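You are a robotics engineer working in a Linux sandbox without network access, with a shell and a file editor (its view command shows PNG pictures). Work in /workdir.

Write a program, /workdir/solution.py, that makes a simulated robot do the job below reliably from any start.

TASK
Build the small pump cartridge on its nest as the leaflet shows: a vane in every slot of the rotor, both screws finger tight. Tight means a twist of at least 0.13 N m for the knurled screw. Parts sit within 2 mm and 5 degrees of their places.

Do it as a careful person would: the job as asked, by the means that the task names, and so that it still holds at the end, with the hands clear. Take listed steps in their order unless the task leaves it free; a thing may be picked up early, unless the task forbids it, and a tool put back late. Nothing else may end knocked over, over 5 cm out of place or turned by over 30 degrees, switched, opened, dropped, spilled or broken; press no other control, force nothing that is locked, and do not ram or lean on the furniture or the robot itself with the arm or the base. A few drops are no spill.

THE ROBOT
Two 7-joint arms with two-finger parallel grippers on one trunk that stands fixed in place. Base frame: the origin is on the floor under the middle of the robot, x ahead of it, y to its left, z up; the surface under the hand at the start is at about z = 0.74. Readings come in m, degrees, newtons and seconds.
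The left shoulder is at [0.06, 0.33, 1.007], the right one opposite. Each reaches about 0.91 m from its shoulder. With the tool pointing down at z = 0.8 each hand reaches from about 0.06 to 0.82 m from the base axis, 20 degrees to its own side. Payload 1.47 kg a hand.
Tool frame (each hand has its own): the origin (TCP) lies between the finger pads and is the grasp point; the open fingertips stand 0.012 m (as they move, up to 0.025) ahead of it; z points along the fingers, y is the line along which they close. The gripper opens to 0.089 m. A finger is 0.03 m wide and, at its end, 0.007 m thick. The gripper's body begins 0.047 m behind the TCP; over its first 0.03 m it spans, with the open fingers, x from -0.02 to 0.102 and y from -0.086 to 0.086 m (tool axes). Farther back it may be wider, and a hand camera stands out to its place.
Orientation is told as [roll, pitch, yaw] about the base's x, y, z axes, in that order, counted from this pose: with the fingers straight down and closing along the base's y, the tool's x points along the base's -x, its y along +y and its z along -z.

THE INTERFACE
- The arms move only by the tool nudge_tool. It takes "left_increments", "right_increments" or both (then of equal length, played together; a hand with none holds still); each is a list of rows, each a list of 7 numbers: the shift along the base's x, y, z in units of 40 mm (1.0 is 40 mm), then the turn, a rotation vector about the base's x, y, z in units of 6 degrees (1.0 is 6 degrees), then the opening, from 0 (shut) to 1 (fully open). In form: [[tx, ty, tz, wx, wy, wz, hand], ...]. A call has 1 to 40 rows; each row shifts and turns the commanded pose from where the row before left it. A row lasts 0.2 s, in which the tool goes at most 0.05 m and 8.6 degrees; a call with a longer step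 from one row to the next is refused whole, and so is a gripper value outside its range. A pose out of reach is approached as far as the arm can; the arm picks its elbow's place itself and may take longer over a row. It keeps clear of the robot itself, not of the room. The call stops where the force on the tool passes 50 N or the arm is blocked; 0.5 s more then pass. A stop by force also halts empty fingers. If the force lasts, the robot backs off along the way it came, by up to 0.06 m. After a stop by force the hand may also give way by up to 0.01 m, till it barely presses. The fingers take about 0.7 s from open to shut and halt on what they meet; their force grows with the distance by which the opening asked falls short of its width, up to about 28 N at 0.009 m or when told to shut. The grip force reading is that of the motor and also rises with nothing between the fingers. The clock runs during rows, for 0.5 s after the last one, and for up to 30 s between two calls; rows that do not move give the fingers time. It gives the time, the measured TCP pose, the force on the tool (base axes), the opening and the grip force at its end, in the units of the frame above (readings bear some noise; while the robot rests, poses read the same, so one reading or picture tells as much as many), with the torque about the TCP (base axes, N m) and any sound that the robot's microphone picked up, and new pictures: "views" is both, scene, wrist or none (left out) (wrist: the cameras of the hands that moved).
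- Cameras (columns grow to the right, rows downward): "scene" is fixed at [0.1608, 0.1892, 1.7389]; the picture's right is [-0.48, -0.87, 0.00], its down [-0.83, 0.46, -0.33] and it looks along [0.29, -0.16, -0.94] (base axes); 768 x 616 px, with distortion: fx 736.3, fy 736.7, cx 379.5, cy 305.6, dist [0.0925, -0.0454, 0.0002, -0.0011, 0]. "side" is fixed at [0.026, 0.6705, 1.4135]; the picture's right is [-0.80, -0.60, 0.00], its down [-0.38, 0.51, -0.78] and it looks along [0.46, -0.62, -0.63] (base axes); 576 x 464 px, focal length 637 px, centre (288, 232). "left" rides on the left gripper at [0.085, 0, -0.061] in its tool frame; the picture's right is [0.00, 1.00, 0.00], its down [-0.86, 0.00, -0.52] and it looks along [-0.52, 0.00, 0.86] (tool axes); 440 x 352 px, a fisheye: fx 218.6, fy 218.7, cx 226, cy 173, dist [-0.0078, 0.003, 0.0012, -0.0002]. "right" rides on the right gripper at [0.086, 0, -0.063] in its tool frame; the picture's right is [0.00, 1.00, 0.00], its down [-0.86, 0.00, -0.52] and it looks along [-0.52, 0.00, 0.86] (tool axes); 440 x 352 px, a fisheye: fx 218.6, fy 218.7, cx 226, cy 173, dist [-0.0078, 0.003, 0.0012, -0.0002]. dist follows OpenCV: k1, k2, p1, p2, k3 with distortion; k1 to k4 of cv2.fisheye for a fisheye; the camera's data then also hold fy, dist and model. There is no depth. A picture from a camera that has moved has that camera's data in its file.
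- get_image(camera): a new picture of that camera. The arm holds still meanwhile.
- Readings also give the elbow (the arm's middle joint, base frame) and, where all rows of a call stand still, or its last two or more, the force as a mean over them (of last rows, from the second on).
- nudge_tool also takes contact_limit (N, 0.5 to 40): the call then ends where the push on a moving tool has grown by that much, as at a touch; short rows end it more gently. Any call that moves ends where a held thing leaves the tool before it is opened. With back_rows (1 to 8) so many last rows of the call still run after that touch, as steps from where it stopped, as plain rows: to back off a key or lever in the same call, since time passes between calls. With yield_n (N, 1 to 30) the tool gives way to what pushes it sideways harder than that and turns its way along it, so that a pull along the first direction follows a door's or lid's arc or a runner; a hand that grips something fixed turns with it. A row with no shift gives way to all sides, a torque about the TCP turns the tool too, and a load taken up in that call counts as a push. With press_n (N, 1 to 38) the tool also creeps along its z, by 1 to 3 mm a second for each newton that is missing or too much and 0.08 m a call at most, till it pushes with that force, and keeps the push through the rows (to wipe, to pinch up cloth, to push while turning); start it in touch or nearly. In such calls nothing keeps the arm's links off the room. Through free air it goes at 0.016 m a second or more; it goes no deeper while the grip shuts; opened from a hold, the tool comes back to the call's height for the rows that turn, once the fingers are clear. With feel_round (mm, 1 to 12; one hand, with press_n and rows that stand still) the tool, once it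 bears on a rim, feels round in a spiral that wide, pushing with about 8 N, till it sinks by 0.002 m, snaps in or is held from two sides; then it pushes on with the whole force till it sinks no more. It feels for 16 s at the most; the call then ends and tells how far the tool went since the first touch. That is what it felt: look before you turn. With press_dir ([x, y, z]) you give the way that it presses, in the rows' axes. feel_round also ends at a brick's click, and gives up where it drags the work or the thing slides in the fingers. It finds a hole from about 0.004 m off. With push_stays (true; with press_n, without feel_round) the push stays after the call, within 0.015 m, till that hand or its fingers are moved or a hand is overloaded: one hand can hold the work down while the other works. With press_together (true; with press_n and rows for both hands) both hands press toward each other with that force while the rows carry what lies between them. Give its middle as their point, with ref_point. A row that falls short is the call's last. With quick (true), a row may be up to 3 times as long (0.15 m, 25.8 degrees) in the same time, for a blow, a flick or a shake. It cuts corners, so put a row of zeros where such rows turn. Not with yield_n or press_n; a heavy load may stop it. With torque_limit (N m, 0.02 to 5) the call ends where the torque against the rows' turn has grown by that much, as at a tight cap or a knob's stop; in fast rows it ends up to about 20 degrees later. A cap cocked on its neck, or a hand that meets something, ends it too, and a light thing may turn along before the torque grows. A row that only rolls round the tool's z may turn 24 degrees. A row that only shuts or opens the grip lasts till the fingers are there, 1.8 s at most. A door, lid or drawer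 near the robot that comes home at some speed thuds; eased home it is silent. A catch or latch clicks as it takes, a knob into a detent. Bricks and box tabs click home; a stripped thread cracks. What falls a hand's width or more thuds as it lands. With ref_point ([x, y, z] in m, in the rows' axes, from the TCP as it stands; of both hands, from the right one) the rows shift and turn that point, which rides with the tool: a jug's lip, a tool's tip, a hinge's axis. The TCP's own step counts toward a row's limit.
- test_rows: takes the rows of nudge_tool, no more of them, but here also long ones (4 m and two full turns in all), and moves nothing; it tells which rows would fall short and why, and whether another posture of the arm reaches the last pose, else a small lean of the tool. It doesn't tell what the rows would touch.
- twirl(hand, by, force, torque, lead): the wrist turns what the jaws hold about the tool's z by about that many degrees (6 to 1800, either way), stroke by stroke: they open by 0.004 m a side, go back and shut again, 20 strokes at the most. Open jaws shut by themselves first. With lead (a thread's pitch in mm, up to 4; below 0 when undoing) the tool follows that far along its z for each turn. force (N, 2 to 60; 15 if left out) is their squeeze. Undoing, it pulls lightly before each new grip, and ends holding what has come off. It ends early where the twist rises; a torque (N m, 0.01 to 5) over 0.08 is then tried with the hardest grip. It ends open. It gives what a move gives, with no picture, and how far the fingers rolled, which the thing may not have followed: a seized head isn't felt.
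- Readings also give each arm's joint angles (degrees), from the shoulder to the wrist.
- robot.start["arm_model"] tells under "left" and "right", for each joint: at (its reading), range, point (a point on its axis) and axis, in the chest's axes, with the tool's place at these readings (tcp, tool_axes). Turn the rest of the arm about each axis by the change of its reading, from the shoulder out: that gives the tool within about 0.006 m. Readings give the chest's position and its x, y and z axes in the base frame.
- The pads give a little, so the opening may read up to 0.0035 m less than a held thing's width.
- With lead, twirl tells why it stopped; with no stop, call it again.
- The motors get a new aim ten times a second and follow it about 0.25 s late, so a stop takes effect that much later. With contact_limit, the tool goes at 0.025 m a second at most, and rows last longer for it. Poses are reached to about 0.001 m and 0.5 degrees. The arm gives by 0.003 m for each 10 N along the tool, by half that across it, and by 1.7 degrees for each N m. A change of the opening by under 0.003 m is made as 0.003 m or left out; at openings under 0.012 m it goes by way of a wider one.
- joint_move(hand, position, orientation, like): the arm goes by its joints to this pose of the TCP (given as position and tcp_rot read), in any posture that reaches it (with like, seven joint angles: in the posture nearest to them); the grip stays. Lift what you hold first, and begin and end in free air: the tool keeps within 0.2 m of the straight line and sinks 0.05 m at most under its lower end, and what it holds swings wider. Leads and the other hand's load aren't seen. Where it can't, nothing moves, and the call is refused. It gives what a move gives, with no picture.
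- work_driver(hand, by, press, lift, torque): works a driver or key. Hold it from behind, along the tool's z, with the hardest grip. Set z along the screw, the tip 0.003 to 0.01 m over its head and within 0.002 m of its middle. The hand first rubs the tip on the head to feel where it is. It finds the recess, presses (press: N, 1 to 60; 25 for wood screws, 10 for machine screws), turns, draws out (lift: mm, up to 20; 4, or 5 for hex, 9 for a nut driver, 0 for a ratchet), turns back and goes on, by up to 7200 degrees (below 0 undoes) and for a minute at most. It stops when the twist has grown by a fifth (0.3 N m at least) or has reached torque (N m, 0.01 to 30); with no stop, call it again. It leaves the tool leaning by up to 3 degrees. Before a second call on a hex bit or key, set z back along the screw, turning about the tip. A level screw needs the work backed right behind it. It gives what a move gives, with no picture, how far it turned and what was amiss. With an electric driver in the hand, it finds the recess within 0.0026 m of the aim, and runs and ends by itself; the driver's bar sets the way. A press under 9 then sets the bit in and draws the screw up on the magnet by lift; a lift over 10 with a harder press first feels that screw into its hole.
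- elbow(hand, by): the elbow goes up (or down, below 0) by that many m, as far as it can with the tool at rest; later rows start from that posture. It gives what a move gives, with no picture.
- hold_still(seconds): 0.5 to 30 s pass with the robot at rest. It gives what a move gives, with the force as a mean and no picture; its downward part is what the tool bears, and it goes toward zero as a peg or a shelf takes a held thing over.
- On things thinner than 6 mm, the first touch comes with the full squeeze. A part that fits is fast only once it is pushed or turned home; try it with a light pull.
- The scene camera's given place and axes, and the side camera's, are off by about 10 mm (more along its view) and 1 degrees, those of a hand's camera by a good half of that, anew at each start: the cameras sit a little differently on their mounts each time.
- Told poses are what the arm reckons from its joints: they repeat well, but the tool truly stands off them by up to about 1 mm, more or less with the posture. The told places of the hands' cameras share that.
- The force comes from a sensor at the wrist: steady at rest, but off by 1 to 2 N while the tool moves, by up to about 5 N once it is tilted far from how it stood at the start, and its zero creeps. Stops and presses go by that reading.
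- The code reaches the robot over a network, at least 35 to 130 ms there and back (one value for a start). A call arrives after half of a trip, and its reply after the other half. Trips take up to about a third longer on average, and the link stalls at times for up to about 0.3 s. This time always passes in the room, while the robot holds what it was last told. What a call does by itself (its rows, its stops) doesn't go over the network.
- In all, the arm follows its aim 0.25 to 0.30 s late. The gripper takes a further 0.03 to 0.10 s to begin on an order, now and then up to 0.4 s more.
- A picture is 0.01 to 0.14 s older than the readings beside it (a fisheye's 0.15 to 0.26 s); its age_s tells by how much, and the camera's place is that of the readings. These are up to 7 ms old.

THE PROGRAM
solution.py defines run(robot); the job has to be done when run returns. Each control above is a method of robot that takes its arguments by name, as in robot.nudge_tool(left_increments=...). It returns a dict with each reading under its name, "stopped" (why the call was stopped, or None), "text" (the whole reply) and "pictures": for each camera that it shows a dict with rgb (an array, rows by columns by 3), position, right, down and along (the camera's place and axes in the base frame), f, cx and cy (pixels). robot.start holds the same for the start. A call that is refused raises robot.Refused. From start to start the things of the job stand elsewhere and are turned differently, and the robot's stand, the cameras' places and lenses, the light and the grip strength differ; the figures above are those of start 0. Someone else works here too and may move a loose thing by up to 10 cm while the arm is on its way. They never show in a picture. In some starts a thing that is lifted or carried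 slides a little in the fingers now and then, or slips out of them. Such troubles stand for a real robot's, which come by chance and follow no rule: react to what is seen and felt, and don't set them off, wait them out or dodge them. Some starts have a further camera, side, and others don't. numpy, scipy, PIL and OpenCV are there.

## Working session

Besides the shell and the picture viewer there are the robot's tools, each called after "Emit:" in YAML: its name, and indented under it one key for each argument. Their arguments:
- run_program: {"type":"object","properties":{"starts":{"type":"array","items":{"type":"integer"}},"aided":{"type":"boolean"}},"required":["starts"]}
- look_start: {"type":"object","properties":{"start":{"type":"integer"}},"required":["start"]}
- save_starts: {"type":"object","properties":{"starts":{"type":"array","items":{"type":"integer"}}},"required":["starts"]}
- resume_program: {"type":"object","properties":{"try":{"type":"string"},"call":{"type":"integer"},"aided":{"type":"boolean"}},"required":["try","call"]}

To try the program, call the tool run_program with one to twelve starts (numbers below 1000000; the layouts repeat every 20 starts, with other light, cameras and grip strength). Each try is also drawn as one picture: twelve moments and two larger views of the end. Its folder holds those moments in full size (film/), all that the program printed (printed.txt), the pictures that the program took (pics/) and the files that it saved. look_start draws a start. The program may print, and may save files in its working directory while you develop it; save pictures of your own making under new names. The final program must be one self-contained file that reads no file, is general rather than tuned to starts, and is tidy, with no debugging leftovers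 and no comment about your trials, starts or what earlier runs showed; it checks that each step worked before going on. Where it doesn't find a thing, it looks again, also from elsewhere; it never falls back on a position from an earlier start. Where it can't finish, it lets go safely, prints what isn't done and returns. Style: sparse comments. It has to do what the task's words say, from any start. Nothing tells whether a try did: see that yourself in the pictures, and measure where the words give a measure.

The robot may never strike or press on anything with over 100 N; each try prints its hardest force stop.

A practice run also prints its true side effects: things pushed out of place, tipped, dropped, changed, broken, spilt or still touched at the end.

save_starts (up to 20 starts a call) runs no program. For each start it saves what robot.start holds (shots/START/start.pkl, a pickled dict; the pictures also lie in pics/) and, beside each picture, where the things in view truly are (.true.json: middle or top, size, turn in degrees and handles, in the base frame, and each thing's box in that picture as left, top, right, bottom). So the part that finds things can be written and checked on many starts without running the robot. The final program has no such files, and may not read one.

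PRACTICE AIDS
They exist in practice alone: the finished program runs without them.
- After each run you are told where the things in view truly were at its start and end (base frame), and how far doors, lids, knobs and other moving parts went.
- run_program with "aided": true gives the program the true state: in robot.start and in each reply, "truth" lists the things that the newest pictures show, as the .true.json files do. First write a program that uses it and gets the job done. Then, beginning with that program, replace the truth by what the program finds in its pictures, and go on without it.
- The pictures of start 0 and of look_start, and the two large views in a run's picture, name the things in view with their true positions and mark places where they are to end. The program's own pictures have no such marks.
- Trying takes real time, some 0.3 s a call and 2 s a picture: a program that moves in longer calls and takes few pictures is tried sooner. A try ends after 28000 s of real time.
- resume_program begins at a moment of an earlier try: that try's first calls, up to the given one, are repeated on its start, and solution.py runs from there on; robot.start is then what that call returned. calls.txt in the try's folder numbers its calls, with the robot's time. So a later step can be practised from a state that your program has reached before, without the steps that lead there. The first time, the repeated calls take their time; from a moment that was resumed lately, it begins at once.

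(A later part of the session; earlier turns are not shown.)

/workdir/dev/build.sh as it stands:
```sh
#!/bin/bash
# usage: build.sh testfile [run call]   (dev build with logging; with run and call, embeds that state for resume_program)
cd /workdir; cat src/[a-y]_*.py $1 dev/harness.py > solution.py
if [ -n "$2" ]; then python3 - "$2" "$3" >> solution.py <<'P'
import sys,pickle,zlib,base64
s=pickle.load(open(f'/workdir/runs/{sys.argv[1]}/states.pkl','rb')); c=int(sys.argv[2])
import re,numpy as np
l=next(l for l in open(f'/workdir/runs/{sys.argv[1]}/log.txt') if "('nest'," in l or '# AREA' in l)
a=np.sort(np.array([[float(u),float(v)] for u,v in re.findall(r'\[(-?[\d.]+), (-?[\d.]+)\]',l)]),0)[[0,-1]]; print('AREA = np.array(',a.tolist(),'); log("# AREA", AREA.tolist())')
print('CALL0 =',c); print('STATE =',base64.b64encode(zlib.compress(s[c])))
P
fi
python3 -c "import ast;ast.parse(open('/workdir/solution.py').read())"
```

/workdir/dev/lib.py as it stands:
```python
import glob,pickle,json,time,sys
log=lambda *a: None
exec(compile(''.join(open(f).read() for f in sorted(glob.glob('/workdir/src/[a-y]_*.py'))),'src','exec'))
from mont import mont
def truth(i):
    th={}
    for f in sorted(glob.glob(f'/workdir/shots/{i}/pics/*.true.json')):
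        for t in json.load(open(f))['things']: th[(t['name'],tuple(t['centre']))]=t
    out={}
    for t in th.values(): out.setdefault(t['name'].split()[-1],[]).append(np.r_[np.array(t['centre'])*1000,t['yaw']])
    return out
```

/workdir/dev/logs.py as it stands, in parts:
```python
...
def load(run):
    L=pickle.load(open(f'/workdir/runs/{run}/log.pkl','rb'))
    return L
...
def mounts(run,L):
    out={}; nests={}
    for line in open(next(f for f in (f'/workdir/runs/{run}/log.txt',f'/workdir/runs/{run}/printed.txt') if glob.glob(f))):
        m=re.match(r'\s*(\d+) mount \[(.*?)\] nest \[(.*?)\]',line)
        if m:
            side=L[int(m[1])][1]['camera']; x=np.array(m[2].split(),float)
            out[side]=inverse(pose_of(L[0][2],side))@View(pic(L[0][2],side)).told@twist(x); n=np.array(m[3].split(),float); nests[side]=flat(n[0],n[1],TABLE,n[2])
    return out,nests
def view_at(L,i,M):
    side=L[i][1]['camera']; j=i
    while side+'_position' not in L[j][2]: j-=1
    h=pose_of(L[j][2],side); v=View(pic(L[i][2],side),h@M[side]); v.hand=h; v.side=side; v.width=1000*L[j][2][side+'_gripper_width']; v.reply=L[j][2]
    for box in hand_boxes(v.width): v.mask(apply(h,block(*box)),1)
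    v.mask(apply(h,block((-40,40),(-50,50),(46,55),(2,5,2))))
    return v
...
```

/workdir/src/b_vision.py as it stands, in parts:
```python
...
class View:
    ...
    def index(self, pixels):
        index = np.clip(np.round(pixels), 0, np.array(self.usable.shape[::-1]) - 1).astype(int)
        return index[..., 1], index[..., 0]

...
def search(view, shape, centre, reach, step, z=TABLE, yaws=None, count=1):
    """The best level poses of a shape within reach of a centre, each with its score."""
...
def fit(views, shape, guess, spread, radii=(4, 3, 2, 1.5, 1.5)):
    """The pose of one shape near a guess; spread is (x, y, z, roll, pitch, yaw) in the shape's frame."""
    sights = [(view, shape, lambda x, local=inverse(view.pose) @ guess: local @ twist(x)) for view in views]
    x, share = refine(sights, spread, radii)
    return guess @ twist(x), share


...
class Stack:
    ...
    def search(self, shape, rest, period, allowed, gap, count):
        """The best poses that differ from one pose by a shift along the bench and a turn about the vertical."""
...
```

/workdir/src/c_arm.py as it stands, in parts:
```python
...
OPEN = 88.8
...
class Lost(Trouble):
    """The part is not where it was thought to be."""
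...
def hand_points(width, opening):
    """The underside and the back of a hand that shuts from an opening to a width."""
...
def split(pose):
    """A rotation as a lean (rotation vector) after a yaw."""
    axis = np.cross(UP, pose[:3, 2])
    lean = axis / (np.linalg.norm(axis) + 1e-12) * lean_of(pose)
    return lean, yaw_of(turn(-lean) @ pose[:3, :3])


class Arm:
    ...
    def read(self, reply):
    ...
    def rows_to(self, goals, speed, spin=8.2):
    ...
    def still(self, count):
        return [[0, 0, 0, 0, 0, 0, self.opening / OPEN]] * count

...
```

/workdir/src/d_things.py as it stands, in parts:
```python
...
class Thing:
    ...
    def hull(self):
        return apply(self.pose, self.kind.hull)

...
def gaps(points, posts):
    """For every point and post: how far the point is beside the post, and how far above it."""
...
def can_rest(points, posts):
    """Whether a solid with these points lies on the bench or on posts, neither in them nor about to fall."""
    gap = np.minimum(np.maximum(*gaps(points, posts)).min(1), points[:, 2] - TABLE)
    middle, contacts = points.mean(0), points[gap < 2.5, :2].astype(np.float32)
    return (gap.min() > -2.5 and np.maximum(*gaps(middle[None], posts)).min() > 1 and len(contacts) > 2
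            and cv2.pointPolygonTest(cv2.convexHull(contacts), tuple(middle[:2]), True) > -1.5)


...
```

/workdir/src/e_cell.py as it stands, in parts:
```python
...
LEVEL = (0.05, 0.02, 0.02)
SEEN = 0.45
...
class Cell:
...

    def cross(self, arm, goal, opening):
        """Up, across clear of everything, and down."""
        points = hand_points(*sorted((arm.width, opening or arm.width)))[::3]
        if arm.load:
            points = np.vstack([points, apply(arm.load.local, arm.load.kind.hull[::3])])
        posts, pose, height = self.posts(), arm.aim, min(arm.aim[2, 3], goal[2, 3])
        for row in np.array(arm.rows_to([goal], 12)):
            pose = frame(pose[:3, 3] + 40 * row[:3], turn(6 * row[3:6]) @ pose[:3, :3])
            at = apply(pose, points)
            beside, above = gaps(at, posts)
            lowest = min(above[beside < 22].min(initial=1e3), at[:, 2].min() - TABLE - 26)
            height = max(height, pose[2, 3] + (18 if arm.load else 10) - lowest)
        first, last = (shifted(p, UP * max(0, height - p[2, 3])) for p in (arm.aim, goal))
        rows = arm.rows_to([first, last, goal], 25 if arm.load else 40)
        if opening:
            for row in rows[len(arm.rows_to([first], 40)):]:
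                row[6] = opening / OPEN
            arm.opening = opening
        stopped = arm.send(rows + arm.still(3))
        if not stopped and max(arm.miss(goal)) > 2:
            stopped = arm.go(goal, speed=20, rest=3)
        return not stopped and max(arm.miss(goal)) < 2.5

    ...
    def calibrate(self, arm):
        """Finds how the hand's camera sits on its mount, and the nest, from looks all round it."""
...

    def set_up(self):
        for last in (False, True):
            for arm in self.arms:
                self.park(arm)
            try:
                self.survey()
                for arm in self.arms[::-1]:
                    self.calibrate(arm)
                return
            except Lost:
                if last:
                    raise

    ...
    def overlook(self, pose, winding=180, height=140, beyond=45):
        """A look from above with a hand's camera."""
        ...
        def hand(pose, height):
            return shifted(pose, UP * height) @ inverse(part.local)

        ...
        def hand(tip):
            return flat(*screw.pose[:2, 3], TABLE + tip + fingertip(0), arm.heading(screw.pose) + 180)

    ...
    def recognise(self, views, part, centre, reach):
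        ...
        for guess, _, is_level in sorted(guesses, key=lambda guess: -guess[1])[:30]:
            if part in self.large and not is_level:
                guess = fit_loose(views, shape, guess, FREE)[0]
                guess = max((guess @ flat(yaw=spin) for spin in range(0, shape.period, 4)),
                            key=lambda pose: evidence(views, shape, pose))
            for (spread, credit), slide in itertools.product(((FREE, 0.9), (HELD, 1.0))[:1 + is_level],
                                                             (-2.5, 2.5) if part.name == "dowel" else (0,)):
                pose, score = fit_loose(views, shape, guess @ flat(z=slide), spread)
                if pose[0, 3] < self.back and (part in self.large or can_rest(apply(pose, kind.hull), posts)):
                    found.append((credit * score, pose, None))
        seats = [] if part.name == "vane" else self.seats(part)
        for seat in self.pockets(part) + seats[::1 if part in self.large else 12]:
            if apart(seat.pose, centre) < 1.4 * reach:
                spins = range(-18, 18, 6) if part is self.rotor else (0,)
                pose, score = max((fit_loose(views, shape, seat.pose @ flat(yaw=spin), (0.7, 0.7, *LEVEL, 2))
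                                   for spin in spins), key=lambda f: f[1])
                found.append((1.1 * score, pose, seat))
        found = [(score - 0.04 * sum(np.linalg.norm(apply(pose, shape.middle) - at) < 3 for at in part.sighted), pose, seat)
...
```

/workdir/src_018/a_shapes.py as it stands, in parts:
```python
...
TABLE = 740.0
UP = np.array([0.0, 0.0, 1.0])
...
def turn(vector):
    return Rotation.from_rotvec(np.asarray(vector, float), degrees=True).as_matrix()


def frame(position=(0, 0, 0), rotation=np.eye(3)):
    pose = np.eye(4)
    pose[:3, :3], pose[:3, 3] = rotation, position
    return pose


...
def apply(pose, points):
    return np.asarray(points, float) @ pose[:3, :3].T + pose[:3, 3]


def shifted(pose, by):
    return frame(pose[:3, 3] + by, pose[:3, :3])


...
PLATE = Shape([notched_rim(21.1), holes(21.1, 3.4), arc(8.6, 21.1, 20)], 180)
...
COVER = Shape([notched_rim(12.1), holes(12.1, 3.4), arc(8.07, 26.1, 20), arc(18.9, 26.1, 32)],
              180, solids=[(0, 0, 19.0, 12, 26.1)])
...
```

View /workdir/runs/022_start37/film.png

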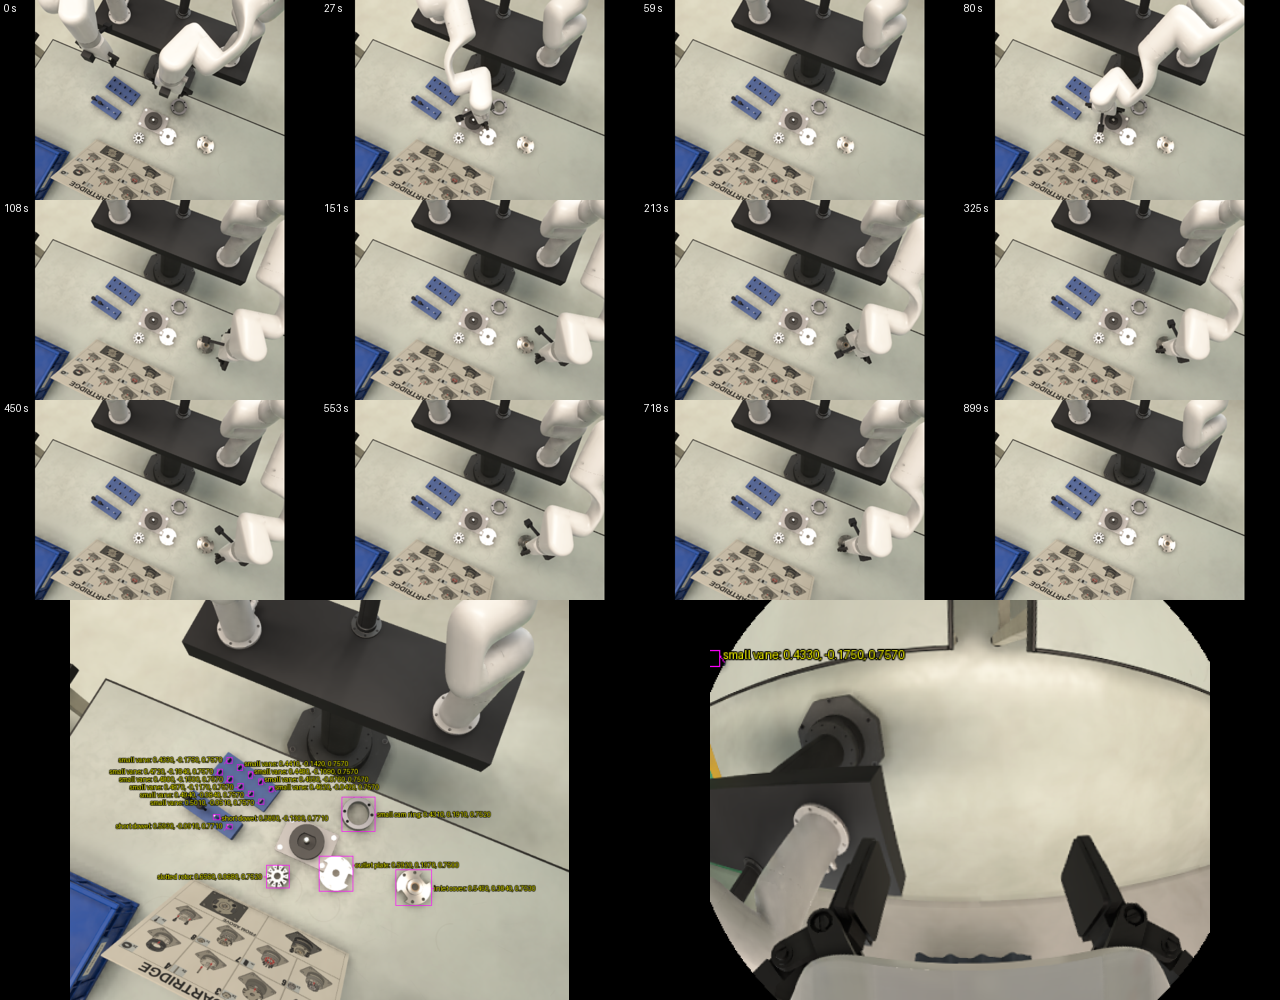

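```bash
cd /workdir; cat dev/logs.py | head -60; cat > dev/sl2.py <<'P'
import re,glob,pickle,numpy as np
for d in sorted(glob.glob('runs/01[3-9]_*')+glob.glob('runs/02*')):
    try: L=open(d+'/log.txt').read().split('\n')
    except: continue
    if not any("('nest'," in l for l in L): continue
    idx=[i for i,l in enumerate(L) if 'slipped out' in l and 'TROUBLE' in l]
    if not idx: continue
    log=pickle.load(open(d+'/log.pkl','rb'))
    for i in idx:
        call=int(L[i].split()[0]); name=L[i].split()[3]
        n,kw,rep=log[call]; side='left' if 'left_increments' in kw else 'right'
        p=1000*np.array(rep[side+'_position'])
        best=(0,None)
        for l in L[i+1:]:
            if '# advance' in l or 'TROUBLE' in l or 'found' in l: break
            if 'look_for' in l:
                m=re.search(r'\[\((?:np.float64\()?([\d.]+)\)?, \[([-\d., ]+)\], (\d+), (\w+)',l)
                if m and float(m[1])>best[0]: best=(float(m[1]),np.array([float(v) for v in m[2].split(',')]),m[3],m[4])
        if best[1] is None: print(d,call,name,p.round(),'?'); continue
        print(d[5:],call,name,'tip z',round(p[2]-740-24),p[:2].round(),'score',best[0],'at',best[1],'lean',best[2],best[3],'dist',round(np.hypot(*(best[1][:2]-p[:2]))))
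P
python3 dev/sl2.py; grep -h "locate \(plate\|cover\|ring\|rotor\)" runs/022_*/log.txt | cut -c1-90 | sort -k3,3 | awk '{print $3,$4,$5,$6,$7,$8,$9,$10}' | head -90
```

```text
from lib import *
np.set_printoptions(suppress=True, linewidth=200, precision=2)
def load(run):
    L=pickle.load(open(f'/workdir/runs/{run}/log.pkl','rb'))
    return L
def pic(rep,c):
    p=dict(rep['pictures'][c]); p['rgb']=cv2.imdecode(np.frombuffer(p['rgb'],np.uint8),1); return p
def pose_of(rep,side):
    return frame(1000*np.array(rep[side+'_position']),Rotation.from_euler('xyz',rep[side+'_tcp_rot'],degrees=True).as_matrix())
import re
def mounts(run,L):
    out={}; nests={}
    for line in open(next(f for f in (f'/workdir/runs/{run}/log.txt',f'/workdir/runs/{run}/printed.txt') if glob.glob(f))):
        m=re.match(r'\s*(\d+) mount \[(.*?)\] nest \[(.*?)\]',line)
        if m:
            side=L[int(m[1])][1]['camera']; x=np.array(m[2].split(),float)
            out[side]=inverse(pose_of(L[0][2],side))@View(pic(L[0][2],side)).told@twist(x); n=np.array(m[3].split(),float); nests[side]=flat(n[0],n[1],TABLE,n[2])
    return out,nests
def view_at(L,i,M):
    side=L[i][1]['camera']; j=i
    while side+'_position' not in L[j][2]: j-=1
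    h=pose_of(L[j][2],side); v=View(pic(L[i][2],side),h@M[side]); v.hand=h; v.side=side; v.width=1000*L[j][2][side+'_gripper_width']; v.reply=L[j][2]
    for box in hand_boxes(v.width): v.mask(apply(h,block(*box)),1)
    v.mask(apply(h,block((-40,40),(-50,50),(46,55),(2,5,2))))
    return v
def draw(v,shape,pose,scale=3,colour=(0,255,0),im=None):
    if im is None: im=cv2.resize(np.clip(v.rgb[...,::-1],0,255).astype(np.uint8),None,fx=scale,fy=scale,interpolation=cv2.INTER_CUBIC)
    e=shape.seen_from(apply(inverse(pose),v.pose[:3,3])); p=v.project(apply(pose,e[:,:3])); p=p[v.shows(p)]
    for q in (p+0.5)*scale-0.5: cv2.circle(im,(int(round(q[0])),int(round(q[1]))),1,colour,-1)
    return im
import io
def restore(blob):
    class U(pickle.Unpickler):
        def persistent_load(s, i):
            return None if i in('robot','reply') else KINDS[i[5:]] if i.startswith('kind:') else globals()[i[6:]]
    return U(io.BytesIO(blob)).load()
def states(run): return pickle.load(open(f'/workdir/runs/{run}/states.pkl','rb'))
runs/013_start1 207 vane [ 431. -201.  857.] ?
runs/013_start12 40 plate [393. 140. 786.] ?
runs/013_start12 248 vane [ 325. -173.  800.] ?
runs/013_start2 226 vane [561.  -6. 857.] ?
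runs/013_start2 294 vane [542.  14. 878.] ?
runs/013_start3 121 ring [672. 434. 854.] ?
runs/013_start3 288 vane [450. -93. 872.] ?
runs/013_start4 195 vane [ 580. -188.  799.] ?
runs/013_start4 230 vane [596.  42. 866.] ?
runs/013_start6 197 vane [ 435. -142.  878.] ?
runs/014_start16 44 plate [441. 158. 848.] ?
runs/014_start18 117 ring [611. 190. 859.] ?
runs/015_start12 120 ring [430. 258. 860.] ?
runs/015_start16 175 vane [543. -31. 878.] ?
runs/015_start16 315 vane [524. -25. 878.] ?
runs/015_start18 164 vane [ 466. -199.  800.] ?
runs/015_start20 167 vane [432. -74. 800.] ?
runs/015_start20 196 vane [ 400. -135.  800.] ?
runs/015_start20 268 vane [432. -29. 878.] ?
runs/015_start24 202 vane [589.  18. 878.] ?
runs/015_start24 217 vane [ 580. -186.  800.] ?
runs/015_start24 335 vane [576.   6. 876.] ?
runs/015_start25 59 plate [650.  47. 806.] ?
runs/015_start3 179 vane [ 410. -136.  800.] ?
runs/015_start3 305 vane [440. -24. 878.] ?
018_start1 170 vane tip z 94 [ 431. -175.] score 0.65 at [ 451. -196.    8.] lean 62 False dist 29
018_start1 263 vane tip z 36 [ 408. -262.] score 0.71 at [ 408. -263.   17.] lean 0 True dist 1
018_start12 64 dowel tip z 107 [439. -35.] score 0.42 at [ 421. -194.    3.] lean 90 False dist 160
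018_start12 612 cover tip z 117 [546. 279.] score 0.75 at [554. 299.  13.] lean 0 False dist 22
018_start16 303 vane tip z 36 [473. -88.] score 0.67 at [482. -89.  17.] lean 0 True dist 9
018_start18 261 vane tip z 103 [536. -19.] score 0.66 at [509. -40.  10.] lean 90 False dist 34
018_start2 417 screw tip z 163 [624.  42.] score 0.77 at [589.  21.   7.] lean 83 False dist 41
018_start20 218 vane tip z 36 [ 399. -134.] score 0.68 at [ 400. -135.   17.] lean 0 True dist 1
018_start24 379 cover tip z 26 [523. 199.] score 0.7 at [523. 199.  13.] lean 0 False dist 0
018_start25 141 rotor tip z 101 [756.  96.] score 0.82 at [760.  98.  12.] lean 0 False dist 4
018_start25 307 vane tip z 36 [ 538. -139.] score 0.75 at [ 529. -136.   17.] lean 0 True dist 10
018_start3 185 vane tip z 91 [550.  77.] score 0.73 at [528.  42.  20.] lean 0 False dist 41
018_start3 322 vane tip z 112 [533.  71.] score 0.68 at [425.   1.   3.] lean 85 False dist 129
018_start3 476 vane tip z 114 [485.  30.] score 0.8 at [457. -10.   2.] lean 90 False dist 49
018_start6 179 vane tip z 36 [ 436. -179.] score 0.61 at [ 436. -179.   17.] lean 0 True dist 0
018_start7 244 vane tip z 102 [484. -95.] score 0.66 at [ 461. -128.   12.] lean 0 False dist 40
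022_start28 261 vane tip z 102 [ 540. -195.] score 0.79 at [ 472. -233.    2.] lean 90 False dist 79
022_start28 324 vane tip z 108 [633.  28.] score 0.76 at [586.  -9.   2.] lean 90 False dist 60
022_start29 221 vane tip z 92 [ 383. -184.] score 0.3 at [304.  39.  12.] lean 0 False dist 237
022_start29 344 vane tip z 103 [ 371. -124.] score 0.7 at [ 367. -128.   17.] lean 0 True dist 6
022_start30 246 vane tip z 102 [611.  79.] score 0.75 at [593.  41.  10.] lean 90 False dist 42
022_start30 310 vane tip z 113 [590.  73.] score 0.6 at [557.  69.  10.] lean 90 False dist 33
022_start30 539 cover tip z 101 [669. 398.] score 0.76 at [668. 398.  13.] lean 0 False dist 1
022_start33 173 vane tip z 112 [ 422. -186.] score 0.64 at [ 437. -210.   15.] lean 90 False dist 28
022_start34 185 vane tip z 36 [ 533. -333.] score 0.7 at [ 533. -334.   17.] lean 0 True dist 1
cover [0.07, 0.06, 0.04] [0.54, 0.16, 0.16, 0.82]
cover [0.7, 0.12, 0.12] [0.87, 0.15, 0.2, 0.87]
cover [0.58, 0.12, 0.1] [0.68, 0.14, 0.09] [-0.47
cover [0.77, 0.14, 0.13] [0.78, 0.15, 0.12] [3.71
cover [0.57, 0.16, 0.14] [0.74, 0.19, 0.14] [
cover [0.61, 0.15, 0.13] [0.82, 0.16, 0.15] [
cover [0.75, 0.16, 0.15] [0.72, 0.13, 0.13] [-2.12
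cover [0.79, 0.14, 0.14] [0.73, 0.2, 0.18] [-2.17
cover [0.55, 0.14, 0.14] [0.6, 0.16, 0.14] [0.84
cover [0.5, 0.14, 0.13] [0.67, 0.18, 0.22] [
cover [0.78, 0.17, 0.14] [0.82, 0.16, 0.22] [-1.48
cover [0.75, 0.16, 0.15] [0.79, 0.12, 0.21] [-0.14
cover [0.52, 0.14, 0.12] [0.7, 0.22, 0.22] [-1.86
cover [0.07, 0.05, 0.05] [0.54, 0.2, 0.17, 0.76]
cover [0.48, 0.13, 0.13] [0.76, 0.19, 0.24] [-0.11
cover [0.77, 0.16, 0.12] [0.8, 0.21, 0.13, 0.81]
cover [0.7, 0.13, 0.12] [0.88, 0.14, 0.16, 0.88]
plate [0.3, 0.16, 0.13] [0.28, 0.1, 0.11] [-1.83
plate [0.56, 0.14, 0.13] [0.77, 0.21, 0.2] [-0.14
plate [0.59, 0.15, 0.13] [0.68, 0.06, 0.14] [0.19
plate [0.62, 0.18, 0.17] [0.69, 0.19, 0.15] [1.07
plate [0.67, 0.14, 0.12] [0.69, 0.12, 0.11] [-3.01
plate [0.71, 0.16, 0.15] [0.68, 0.12, 0.17] [
plate [0.71, 0.17, 0.17] [0.64, 0.15, 0.17] [2.52
plate [0.75, 0.16, 0.15] [0.77, 0.15, 0.18] [
plate [0.8, 0.16, 0.16] [0.78, 0.12, 0.14] [-0.84
plate [0.8, 0.17, 0.15] [0.77, 0.13, 0.19] [-0.21
plate [0.93, 0.15, 0.13] [0.94, 0.11, 0.13] [
plate [0.94, 0.15, 0.13] [0.93, 0.16, 0.1] [0.39
plate [0.51, 0.17, 0.14] [0.38, 0.21, 0.15] [-0.27
plate [0.41, 0.15, 0.13] [0.37, 0.16, 0.15] [-0.62
plate [0.48, 0.18, 0.17] [0.4, 0.15, 0.16] [-0.46
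plate [0.27, 0.17, 0.15] [0.19, 0.11, 0.12] [-9.61
plate [0.5, 0.15, 0.14] [0.38, 0.18, 0.11] [
plate [0.4, 0.14, 0.13] [0.42, 0.17, 0.16] [
plate [0.48, 0.19, 0.15] [0.4, 0.15, 0.17] [0.1
plate [0.31, 0.16, 0.15] [0.14, 0.15, 0.08] [-24.21
plate [0.49, 0.16, 0.14] [0.38, 0.16, 0.17] [
plate [0.41, 0.14, 0.13] [0.38, 0.17, 0.15] [-2.89
plate [0.5, 0.18, 0.15] [0.42, 0.15, 0.15] [-0.33
plate [0.28, 0.13, 0.12] [0.24, 0.11, 0.11] [-11.89
plate [0.48, 0.16, 0.14] [0.41, 0.2, 0.12] [
plate [0.41, 0.15, 0.13] [0.41, 0.19, 0.13] [
plate [0.48, 0.2, 0.16] [0.4, 0.13, 0.14] [0.21
plate [0.31, 0.15, 0.13] [0.15, 0.11, 0.14] [-15.21
plate [0.5, 0.19, 0.13] [0.42, 0.21, 0.23] [
plate [0.39, 0.14, 0.13] [0.39, 0.15, 0.16] [
plate [0.47, 0.17, 0.15] [0.4, 0.16, 0.13] [-0.21
plate [0.26, 0.18, 0.15] [0.17, 0.11, 0.12] [-6.25
plate [0.51, 0.16, 0.13] [0.44, 0.21, 0.23] [
plate [0.4, 0.15, 0.13] [0.37, 0.12, 0.19] [-2.83
plate [0.47, 0.18, 0.17] [0.4, 0.17, 0.15] [-0.33
ring [0.84, 0.27, 0.1] [0.77, 0.08, 0.1] [-7.17
ring [0.85, 0.26, 0.09] [0.78, 0.08, 0.13] [-0.11
ring [0.71, 0.23, 0.13] [0.69, 0.12, 0.1] [-5.53
ring [0.89, 0.25, 0.12] [0.84, 0.15, 0.11] [-3.92
ring [0.84, 0.26, 0.09] [0.75, 0.13, 0.11] [
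ring [0.82, 0.22, 0.11] [0.78, 0.12, 0.12] [-6.87
ring [0.82, 0.22, 0.12] [0.76, 0.12, 0.11] [-0.06
ring [0.81, 0.27, 0.13] [0.8, 0.12, 0.21] [1.37
ring [0.87, 0.23, 0.12] [0.76, 0.12, 0.12] [
ring [0.15, 0.1, 0.08] [0.11, 0.1, 0.06] [22.26
ring [0.81, 0.24, 0.14] [0.74, 0.24, 0.21] [-0.97
ring [0.74, 0.22, 0.14] [0.73, 0.07, 0.16] [-1.33
ring [0.75, 0.16, 0.14] [0.76, 0.15, 0.2] [49.16
ring [0.74, 0.21, 0.14] [0.8, 0.07, 0.13] [-0.03
ring [0.9, 0.29, 0.11] [0.76, 0.14, 0.08] [
ring [0.68, 0.22, 0.11] [0.72, 0.12, 0.11] [-5.23
ring [0.7, 0.21, 0.11] [0.73, 0.12, 0.08] [
rotor [0.59, 0.12, 0.12] [0.68, 0.17, 0.11] [
rotor [0.81, 0.15, 0.15] [0.89, 0.19, 0.19] [-1.72
rotor [0.59, 0.17, 0.16] [0.78, 0.2, 0.23] [
rotor [0.91, 0.15, 0.15] [0.88, 0.14, 0.12] [-0.98
rotor [0.91, 0.17, 0.15] [0.96, 0.2, 0.18] [
rotor [0.64, 0.15, 0.13] [0.67, 0.17, 0.17] [
rotor [0.94, 0.16, 0.16] [0.99, 0.29, 0.23] [
rotor [0.65, 0.15, 0.14] [0.76, 0.28, 0.33] [
rotor [0.64, 0.11, 0.11] [0.76, 0.15, 0.09] [
rotor [0.57, 0.13, 0.13] [0.76, 0.15, 0.17] [
rotor [0.68, 0.13, 0.12] [0.82, 0.19, 0.16] [5.89
```

View /workdir/runs/022_start37/pics/004_scene.png

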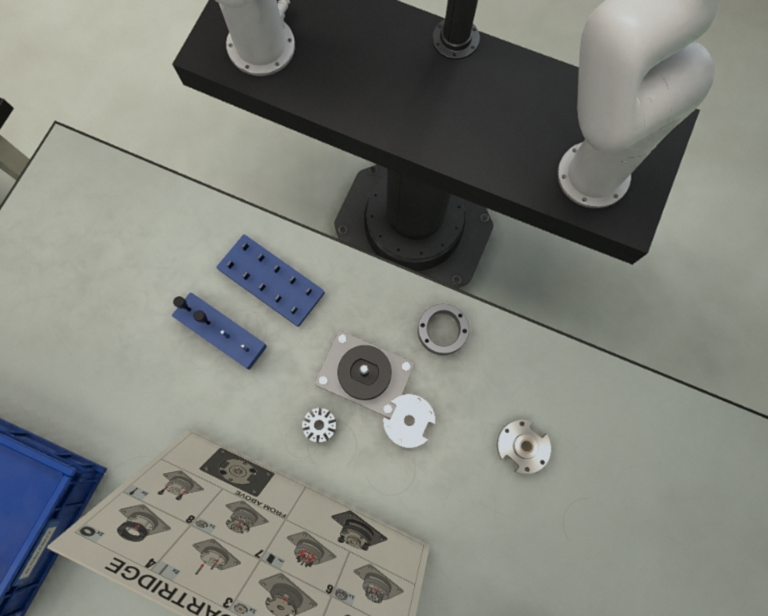

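```bash
cd /workdir; python3 - <<'P'
import re,glob,numpy as np
for d in sorted(glob.glob('runs/01[3-9]_*')+glob.glob('runs/02*')):
    try: L=open(d+'/log.txt').read().split('\n')
    except: continue
    if not any("('nest'," in l for l in L): continue
    for l in L:
        m=re.match(r'\s*(\d+) locate ([a-z ]+) \[(.*?)\] \[(.*?)\] \[(.*?)\]',l)
        if m:
            s=max(float(v) for v in m[4].split(',')) if m[4] else 0; x=np.array(m[5].split(),float)
            if s>0.5 and np.hypot(*x[:2])>16: print(d[5:],m[1],m[2],s,x)
P
grep -n "STOP\|TROUBLE" -A6 runs/022_start33/log.txt | cut -c1-200 | head -30
```

```text
014_start18 108 ring 0.81 [ 63.45 -67.66   5.94]
014_start18 120 ring 0.82 [ 23.37 -36.76   8.25]
015_start12 123 ring 0.75 [ 34.86 -28.04   8.01]
015_start12 352 cover 0.83 [46.65 33.11  3.32]
015_start21 328 cover 0.89 [ 10.58 -90.76   4.34]
018_start12 73 vane tray 0.75 [-2.82 26.93 -1.21]
018_start12 83 vane tray 0.74 [  0.94 -17.55   0.26]
018_start12 115 pin tray 0.63 [-29.6    0.84   0.2 ]
018_start12 125 vane tray 1.0 [ -0.71 -21.63   0.07]
018_start12 197 pin tray 1.0 [29.34 -0.98 -0.23]
018_start12 255 vane tray 0.62 [ -0.36 -19.02   0.02]
018_start12 267 vane tray 0.99 [ 0.77 19.79 -0.  ]
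018_start3 347 vane tray 0.62 [-0.53 25.49  0.1 ]
018_start3 357 vane tray 0.97 [ 1.000e-02 -2.533e+01 -4.000e-02]
018_start7 253 vane tray 0.52 [-6.300e-01 -2.856e+01  1.000e-02]
018_start7 263 vane tray 0.99 [ 0.35 28.51 -0.12]
018_start7 293 vane tray 0.64 [ -0.52 -27.66   0.04]
022_start35 129 ring 0.76 [49.16 49.55  1.06]
80: 147    STOP stopped in row 2 (right hand): the held thing left the tool; the commanded pose is now the measured one
81- 149 measure rotor 0.79 [-0.1  -0.51  0.87] [  0.89  -0.07 -71.13]
82- 149 truth []
83- 149 # advance vane t None
84- 151 locate vane tray [0.97] [1.0] [ 0.15  1.21 -0.7 ]
85- 151 plan vane ('right', 9.4, 'w', 4, 'lean', 0, 0, 'room', 7.3, 5.2, 'wind', 179, 92, 'rotor', [487.0, 18.0])
86- 153 measure vane tray 1.0 [-0.07 -0.34  0.01] 
--
100: 173    STOP stopped in row 6 (right hand): the held thing left the tool; the commanded pose is now the measured one
101: 173 TROUBLE the vane slipped out of the fingers
102- 174 # hunt vane t 340.2
103- 182 locate vane tray [0.96] [0.99, 0.99] [ 0.28 -0.01 -0.08]
104- 182 locate pin tray [0.33] [0.06, 0.91] [-0.31  0.42 -0.04]
105- 182 look_for [ 421.76 -186.28] [(0.58, [437.0, -209.0, 15.0], 90, False), (0.58, [437.0, -209.0, 15.0], 90, False), (0.58, [437.0, -209.0, 15.0], 90, False)]
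106- 192 locate vane tray [0.83] [0.65, 0.99] [-0.13  0.1  -0.03]
107- 192 look_for [ 437.21 -209.03] [(0.64, [437.0, -210.0, 15.0], 90, False), (0.63, [437.0, -209.0, 15.0], 90, False), (0.63, [437.0, -209.0, 15.0], 90, False)]
--
273: 444    STOP the twist at the wrist rose to the torque asked for
274- 444 twirl 781.0 the twist at the wrist rose to the torque asked for
275- 448 head top 106.30000000000007
276- 449 # tighten screw t 985.5
277- 452 twirl 1080.0 None
278: 457    STOP the twist at the wrist rose to the torque asked for
279- 457 twirl 782.0 the twist at the wrist rose to the torque asked for
280- 461 head top 106.20000000000005
281- 462 # tighten screw t 1130.0
282: 465    STOP the twist at the wrist rose to the torque asked for
283- 465 twirl 1.0 the twist at the wrist rose to the torque asked for
284- 469 head top 106.10000000000002
285- 472 swing right [-56. -25.  -1. 136.  -0.  69. -57.] 0.5
```

```bash
cd /workdir; cp -r src src_022; python3 - <<'P'
p='src/e_cell.py'; s=open(p).read()
old=s[s.index('    def cross(self'):s.index('        if opening:\n            for row in rows')]
new='''    def cross(self, arm, goal, opening):
        """Up, across clear of everything, and down. A load is carried low, since what falls far bounces far."""
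        points = hand_points(*sorted((arm.width, opening or arm.width)))[::3]
        if arm.load:
            points = np.vstack([points, apply(arm.load.local, arm.load.kind.hull[::3])])
        posts, path, needs = self.posts(), [arm.aim], []
        for row in np.array(arm.rows_to([goal], 25 if arm.load else 12, 8)):
            path.append(frame(path[-1][:3, 3] + 40 * row[:3], turn(6 * row[3:6]) @ path[-1][:3, :3]))
        for pose in path:
            at = apply(pose, points)
            beside, above = gaps(at, posts)
            lowest = min(above[beside < 22].min(initial=1e3), at[:, 2].min() - TABLE - 26)
            needs.append(max(pose[2, 3] + (18 if arm.load else 10) - lowest, min(arm.aim[2, 3], goal[2, 3])))
        if arm.load:
            steps = np.arange(len(path))
            heights = (needs - 25 * np.maximum(np.abs(steps[:, None] - steps) - 0.5, 0)).max(1)
            path = [shifted(pose, UP * (height - pose[2, 3])) for pose, height in zip(path, heights)]
        else:
            path = [shifted(pose, UP * max(0, max(needs) - pose[2, 3])) for pose in (arm.aim, goal)]
        rows = arm.rows_to(path + [goal], 36 if arm.load else 40)
'''
s=s.replace(old,new).replace("rows[len(arm.rows_to([first], 40)):]","rows[len(arm.rows_to(path[:1], 40)):]")
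s=s.replace('''                    self.calibrate(arm)
                return
''','''                    self.calibrate(arm)
                return self.tell_apart()
''')
s=s.replace('''    def set_up(self):''','''    def tell_apart(self):
        """Plate and cover have the same outline, and from afar glare can hide the rest; a close look decides."""
        view = self.overlook(self.plate.pose)
        plate, cover = (fit([view], shape, search(view, shape, self.plate.pose[:2, 3], 25, 1.0)[0][1], (3, 3, *LEVEL, 3))[1]
                        for shape in (PLATE, COVER))
        log("tell apart", plate, cover)
        if cover > max(plate, SEEN):
            self.plate.local, self.cover.local = self.cover.local, self.plate.local

    def set_up(self):''')
s=s.replace('''                if pose[0, 3] < self.back and (part in self.large or can_rest(apply(pose, kind.hull), posts)):
''','''                hull = apply(pose, kind.hull)
                if pose[0, 3] < self.back and (hull[:, 2].min() > TABLE - 4 if part in self.large else can_rest(hull, posts)):
''')
open(p,'w').write(s)
P
cat dev/lib.py | head -30; cat dev/drops2.py; cat > dev/w11.py <<'P'
from logs import *
run='022_start37'; L=load(run); M,N=mounts(run,L)
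for i in (37,39,41,43):
    v=view_at(L,i,M)
    print(i,[round(fit([v],sh,search(v,sh,(554,378),25,1.0)[0][1],(3,3,*LEVEL,3))[1],2) for sh in (PLATE,COVER)])
import os
for run in sorted(os.listdir('/workdir/runs')):
    if not run.startswith('022') or run.endswith('37'): continue
    L=load(run); M,N=mounts(run,L)
    l=next(l for l in open(f'/workdir/runs/{run}/log.txt') if 'locate plate' in l); i=int(l.split()[0])
    v=view_at(L,i,M); c=v.hand[:2,3]
    print(run,[round(fit([v],sh,search(v,sh,c,25,1.0)[0][1],(3,3,*LEVEL,3))[1],2) for sh in (PLATE,COVER)])
P
cd dev; python3 w11.py
```

```text
import glob,pickle,json,time,sys
log=lambda *a: None
exec(compile(''.join(open(f).read() for f in sorted(glob.glob('/workdir/src/[a-y]_*.py'))),'src','exec'))
from mont import mont
def truth(i):
    th={}
    for f in sorted(glob.glob(f'/workdir/shots/{i}/pics/*.true.json')):
        for t in json.load(open(f))['things']: th[(t['name'],tuple(t['centre']))]=t
    out={}
    for t in th.values(): out.setdefault(t['name'].split()[-1],[]).append(np.r_[np.array(t['centre'])*1000,t['yaw']])
    return out
from logs import *
import re
def events(run):
    L=load(run); out=[]
    for line in open(f'/workdir/runs/{run}/log.txt'):
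        m=re.match(r'\s*(\d+) # drop (\w+) (\d+) \[(.*)\]',line)
        if m: out.append(dict(run=run,call=int(m[1]),name=m[2],index=int(m[3]),at=np.array(m[4].split(),float)))
        m=re.match(r'\s*(\d+) # seen',line)
        if m: out[-1]['views']=[j for j in range(out[-1]['call'],int(m[1])+1) if L[j][0]=='get_image']
    return L,out
if __name__=='__main__':
    ims=[];lab=[]
    for run in sys.argv[3:]:
        L,ev=events(run)
        for e in ev:
            if e['name'] in sys.argv[2].split(','):
                j=e['views'][1]; ims.append(np.ascontiguousarray(pic(L[j][2],L[j][1]['camera'])['rgb'][:260,30:410,::-1])); lab.append(f"{run} {j} {e['name']}")
    mont(ims,sys.argv[1],5,1.0,lab)
37 [0.26, 0.71]
39 [0.4, 0.85]
41 [0.34, 0.75]
43 [0.38, 0.92]
022_start26 [0.67, 0.25]
022_start27 [0.69, 0.07]
022_start28 [0.64, 0.21]
022_start29 [0.94, 0.28]
022_start30 [0.78, 0.33]
022_start31 [0.68, 0.13]
022_start32 [0.94, 0.21]
022_start33 [0.78, 0.27]
022_start34 [0.77, 0.15]
022_start35 [0.76, 0.21]
022_start36 [0.68, 0.21]
```

```bash
cd /workdir; cat > dev/stress.py <<'P'

MAXCALLS = 1700
CHANCE = {"vane": 0.15, "dowel": 0.35, "screw": 0.45}; LARGE = 0.25; SEED = 1
_cross = Cell.cross; _rng = None; _drops = collections.Counter()
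def _dropping_cross(self, arm, goal, opening):
    global _rng
    if _rng is None: _rng = np.random.default_rng(int(abs(self.plate.pose[:2, 3].sum()) * 1000) + SEED)
    part = arm.load
    if not part or _drops[id(part)] >= 1 or _rng.random() > CHANCE.get(part.name, LARGE): return _cross(self, arm, goal, opening)
    _drops[id(part)] += 1
    def send(rows, **o):
        del arm.send
        rows = [list(r) for r in rows + arm.still(3)]; k = int(_rng.integers(0, min(len(rows) - 4, 36)))
        rows = rows[:k + 3]
        for r in rows[k:]: r[6] = min(1, (arm.grasped + 6) / OPEN)
        arm.load = None; arm.send(rows); arm.load = part
        log("# drop", part.name, k, (part.pose[:3, 3] - UP * TABLE).round())
        raise Lost(f"the {part.name} slipped out (test)")
    arm.send = send
    return _cross(self, arm, goal, opening)
Cell.cross = _dropping_cross
P
bash dev/build.sh dev/stress.py
```

```text
(no output)
```

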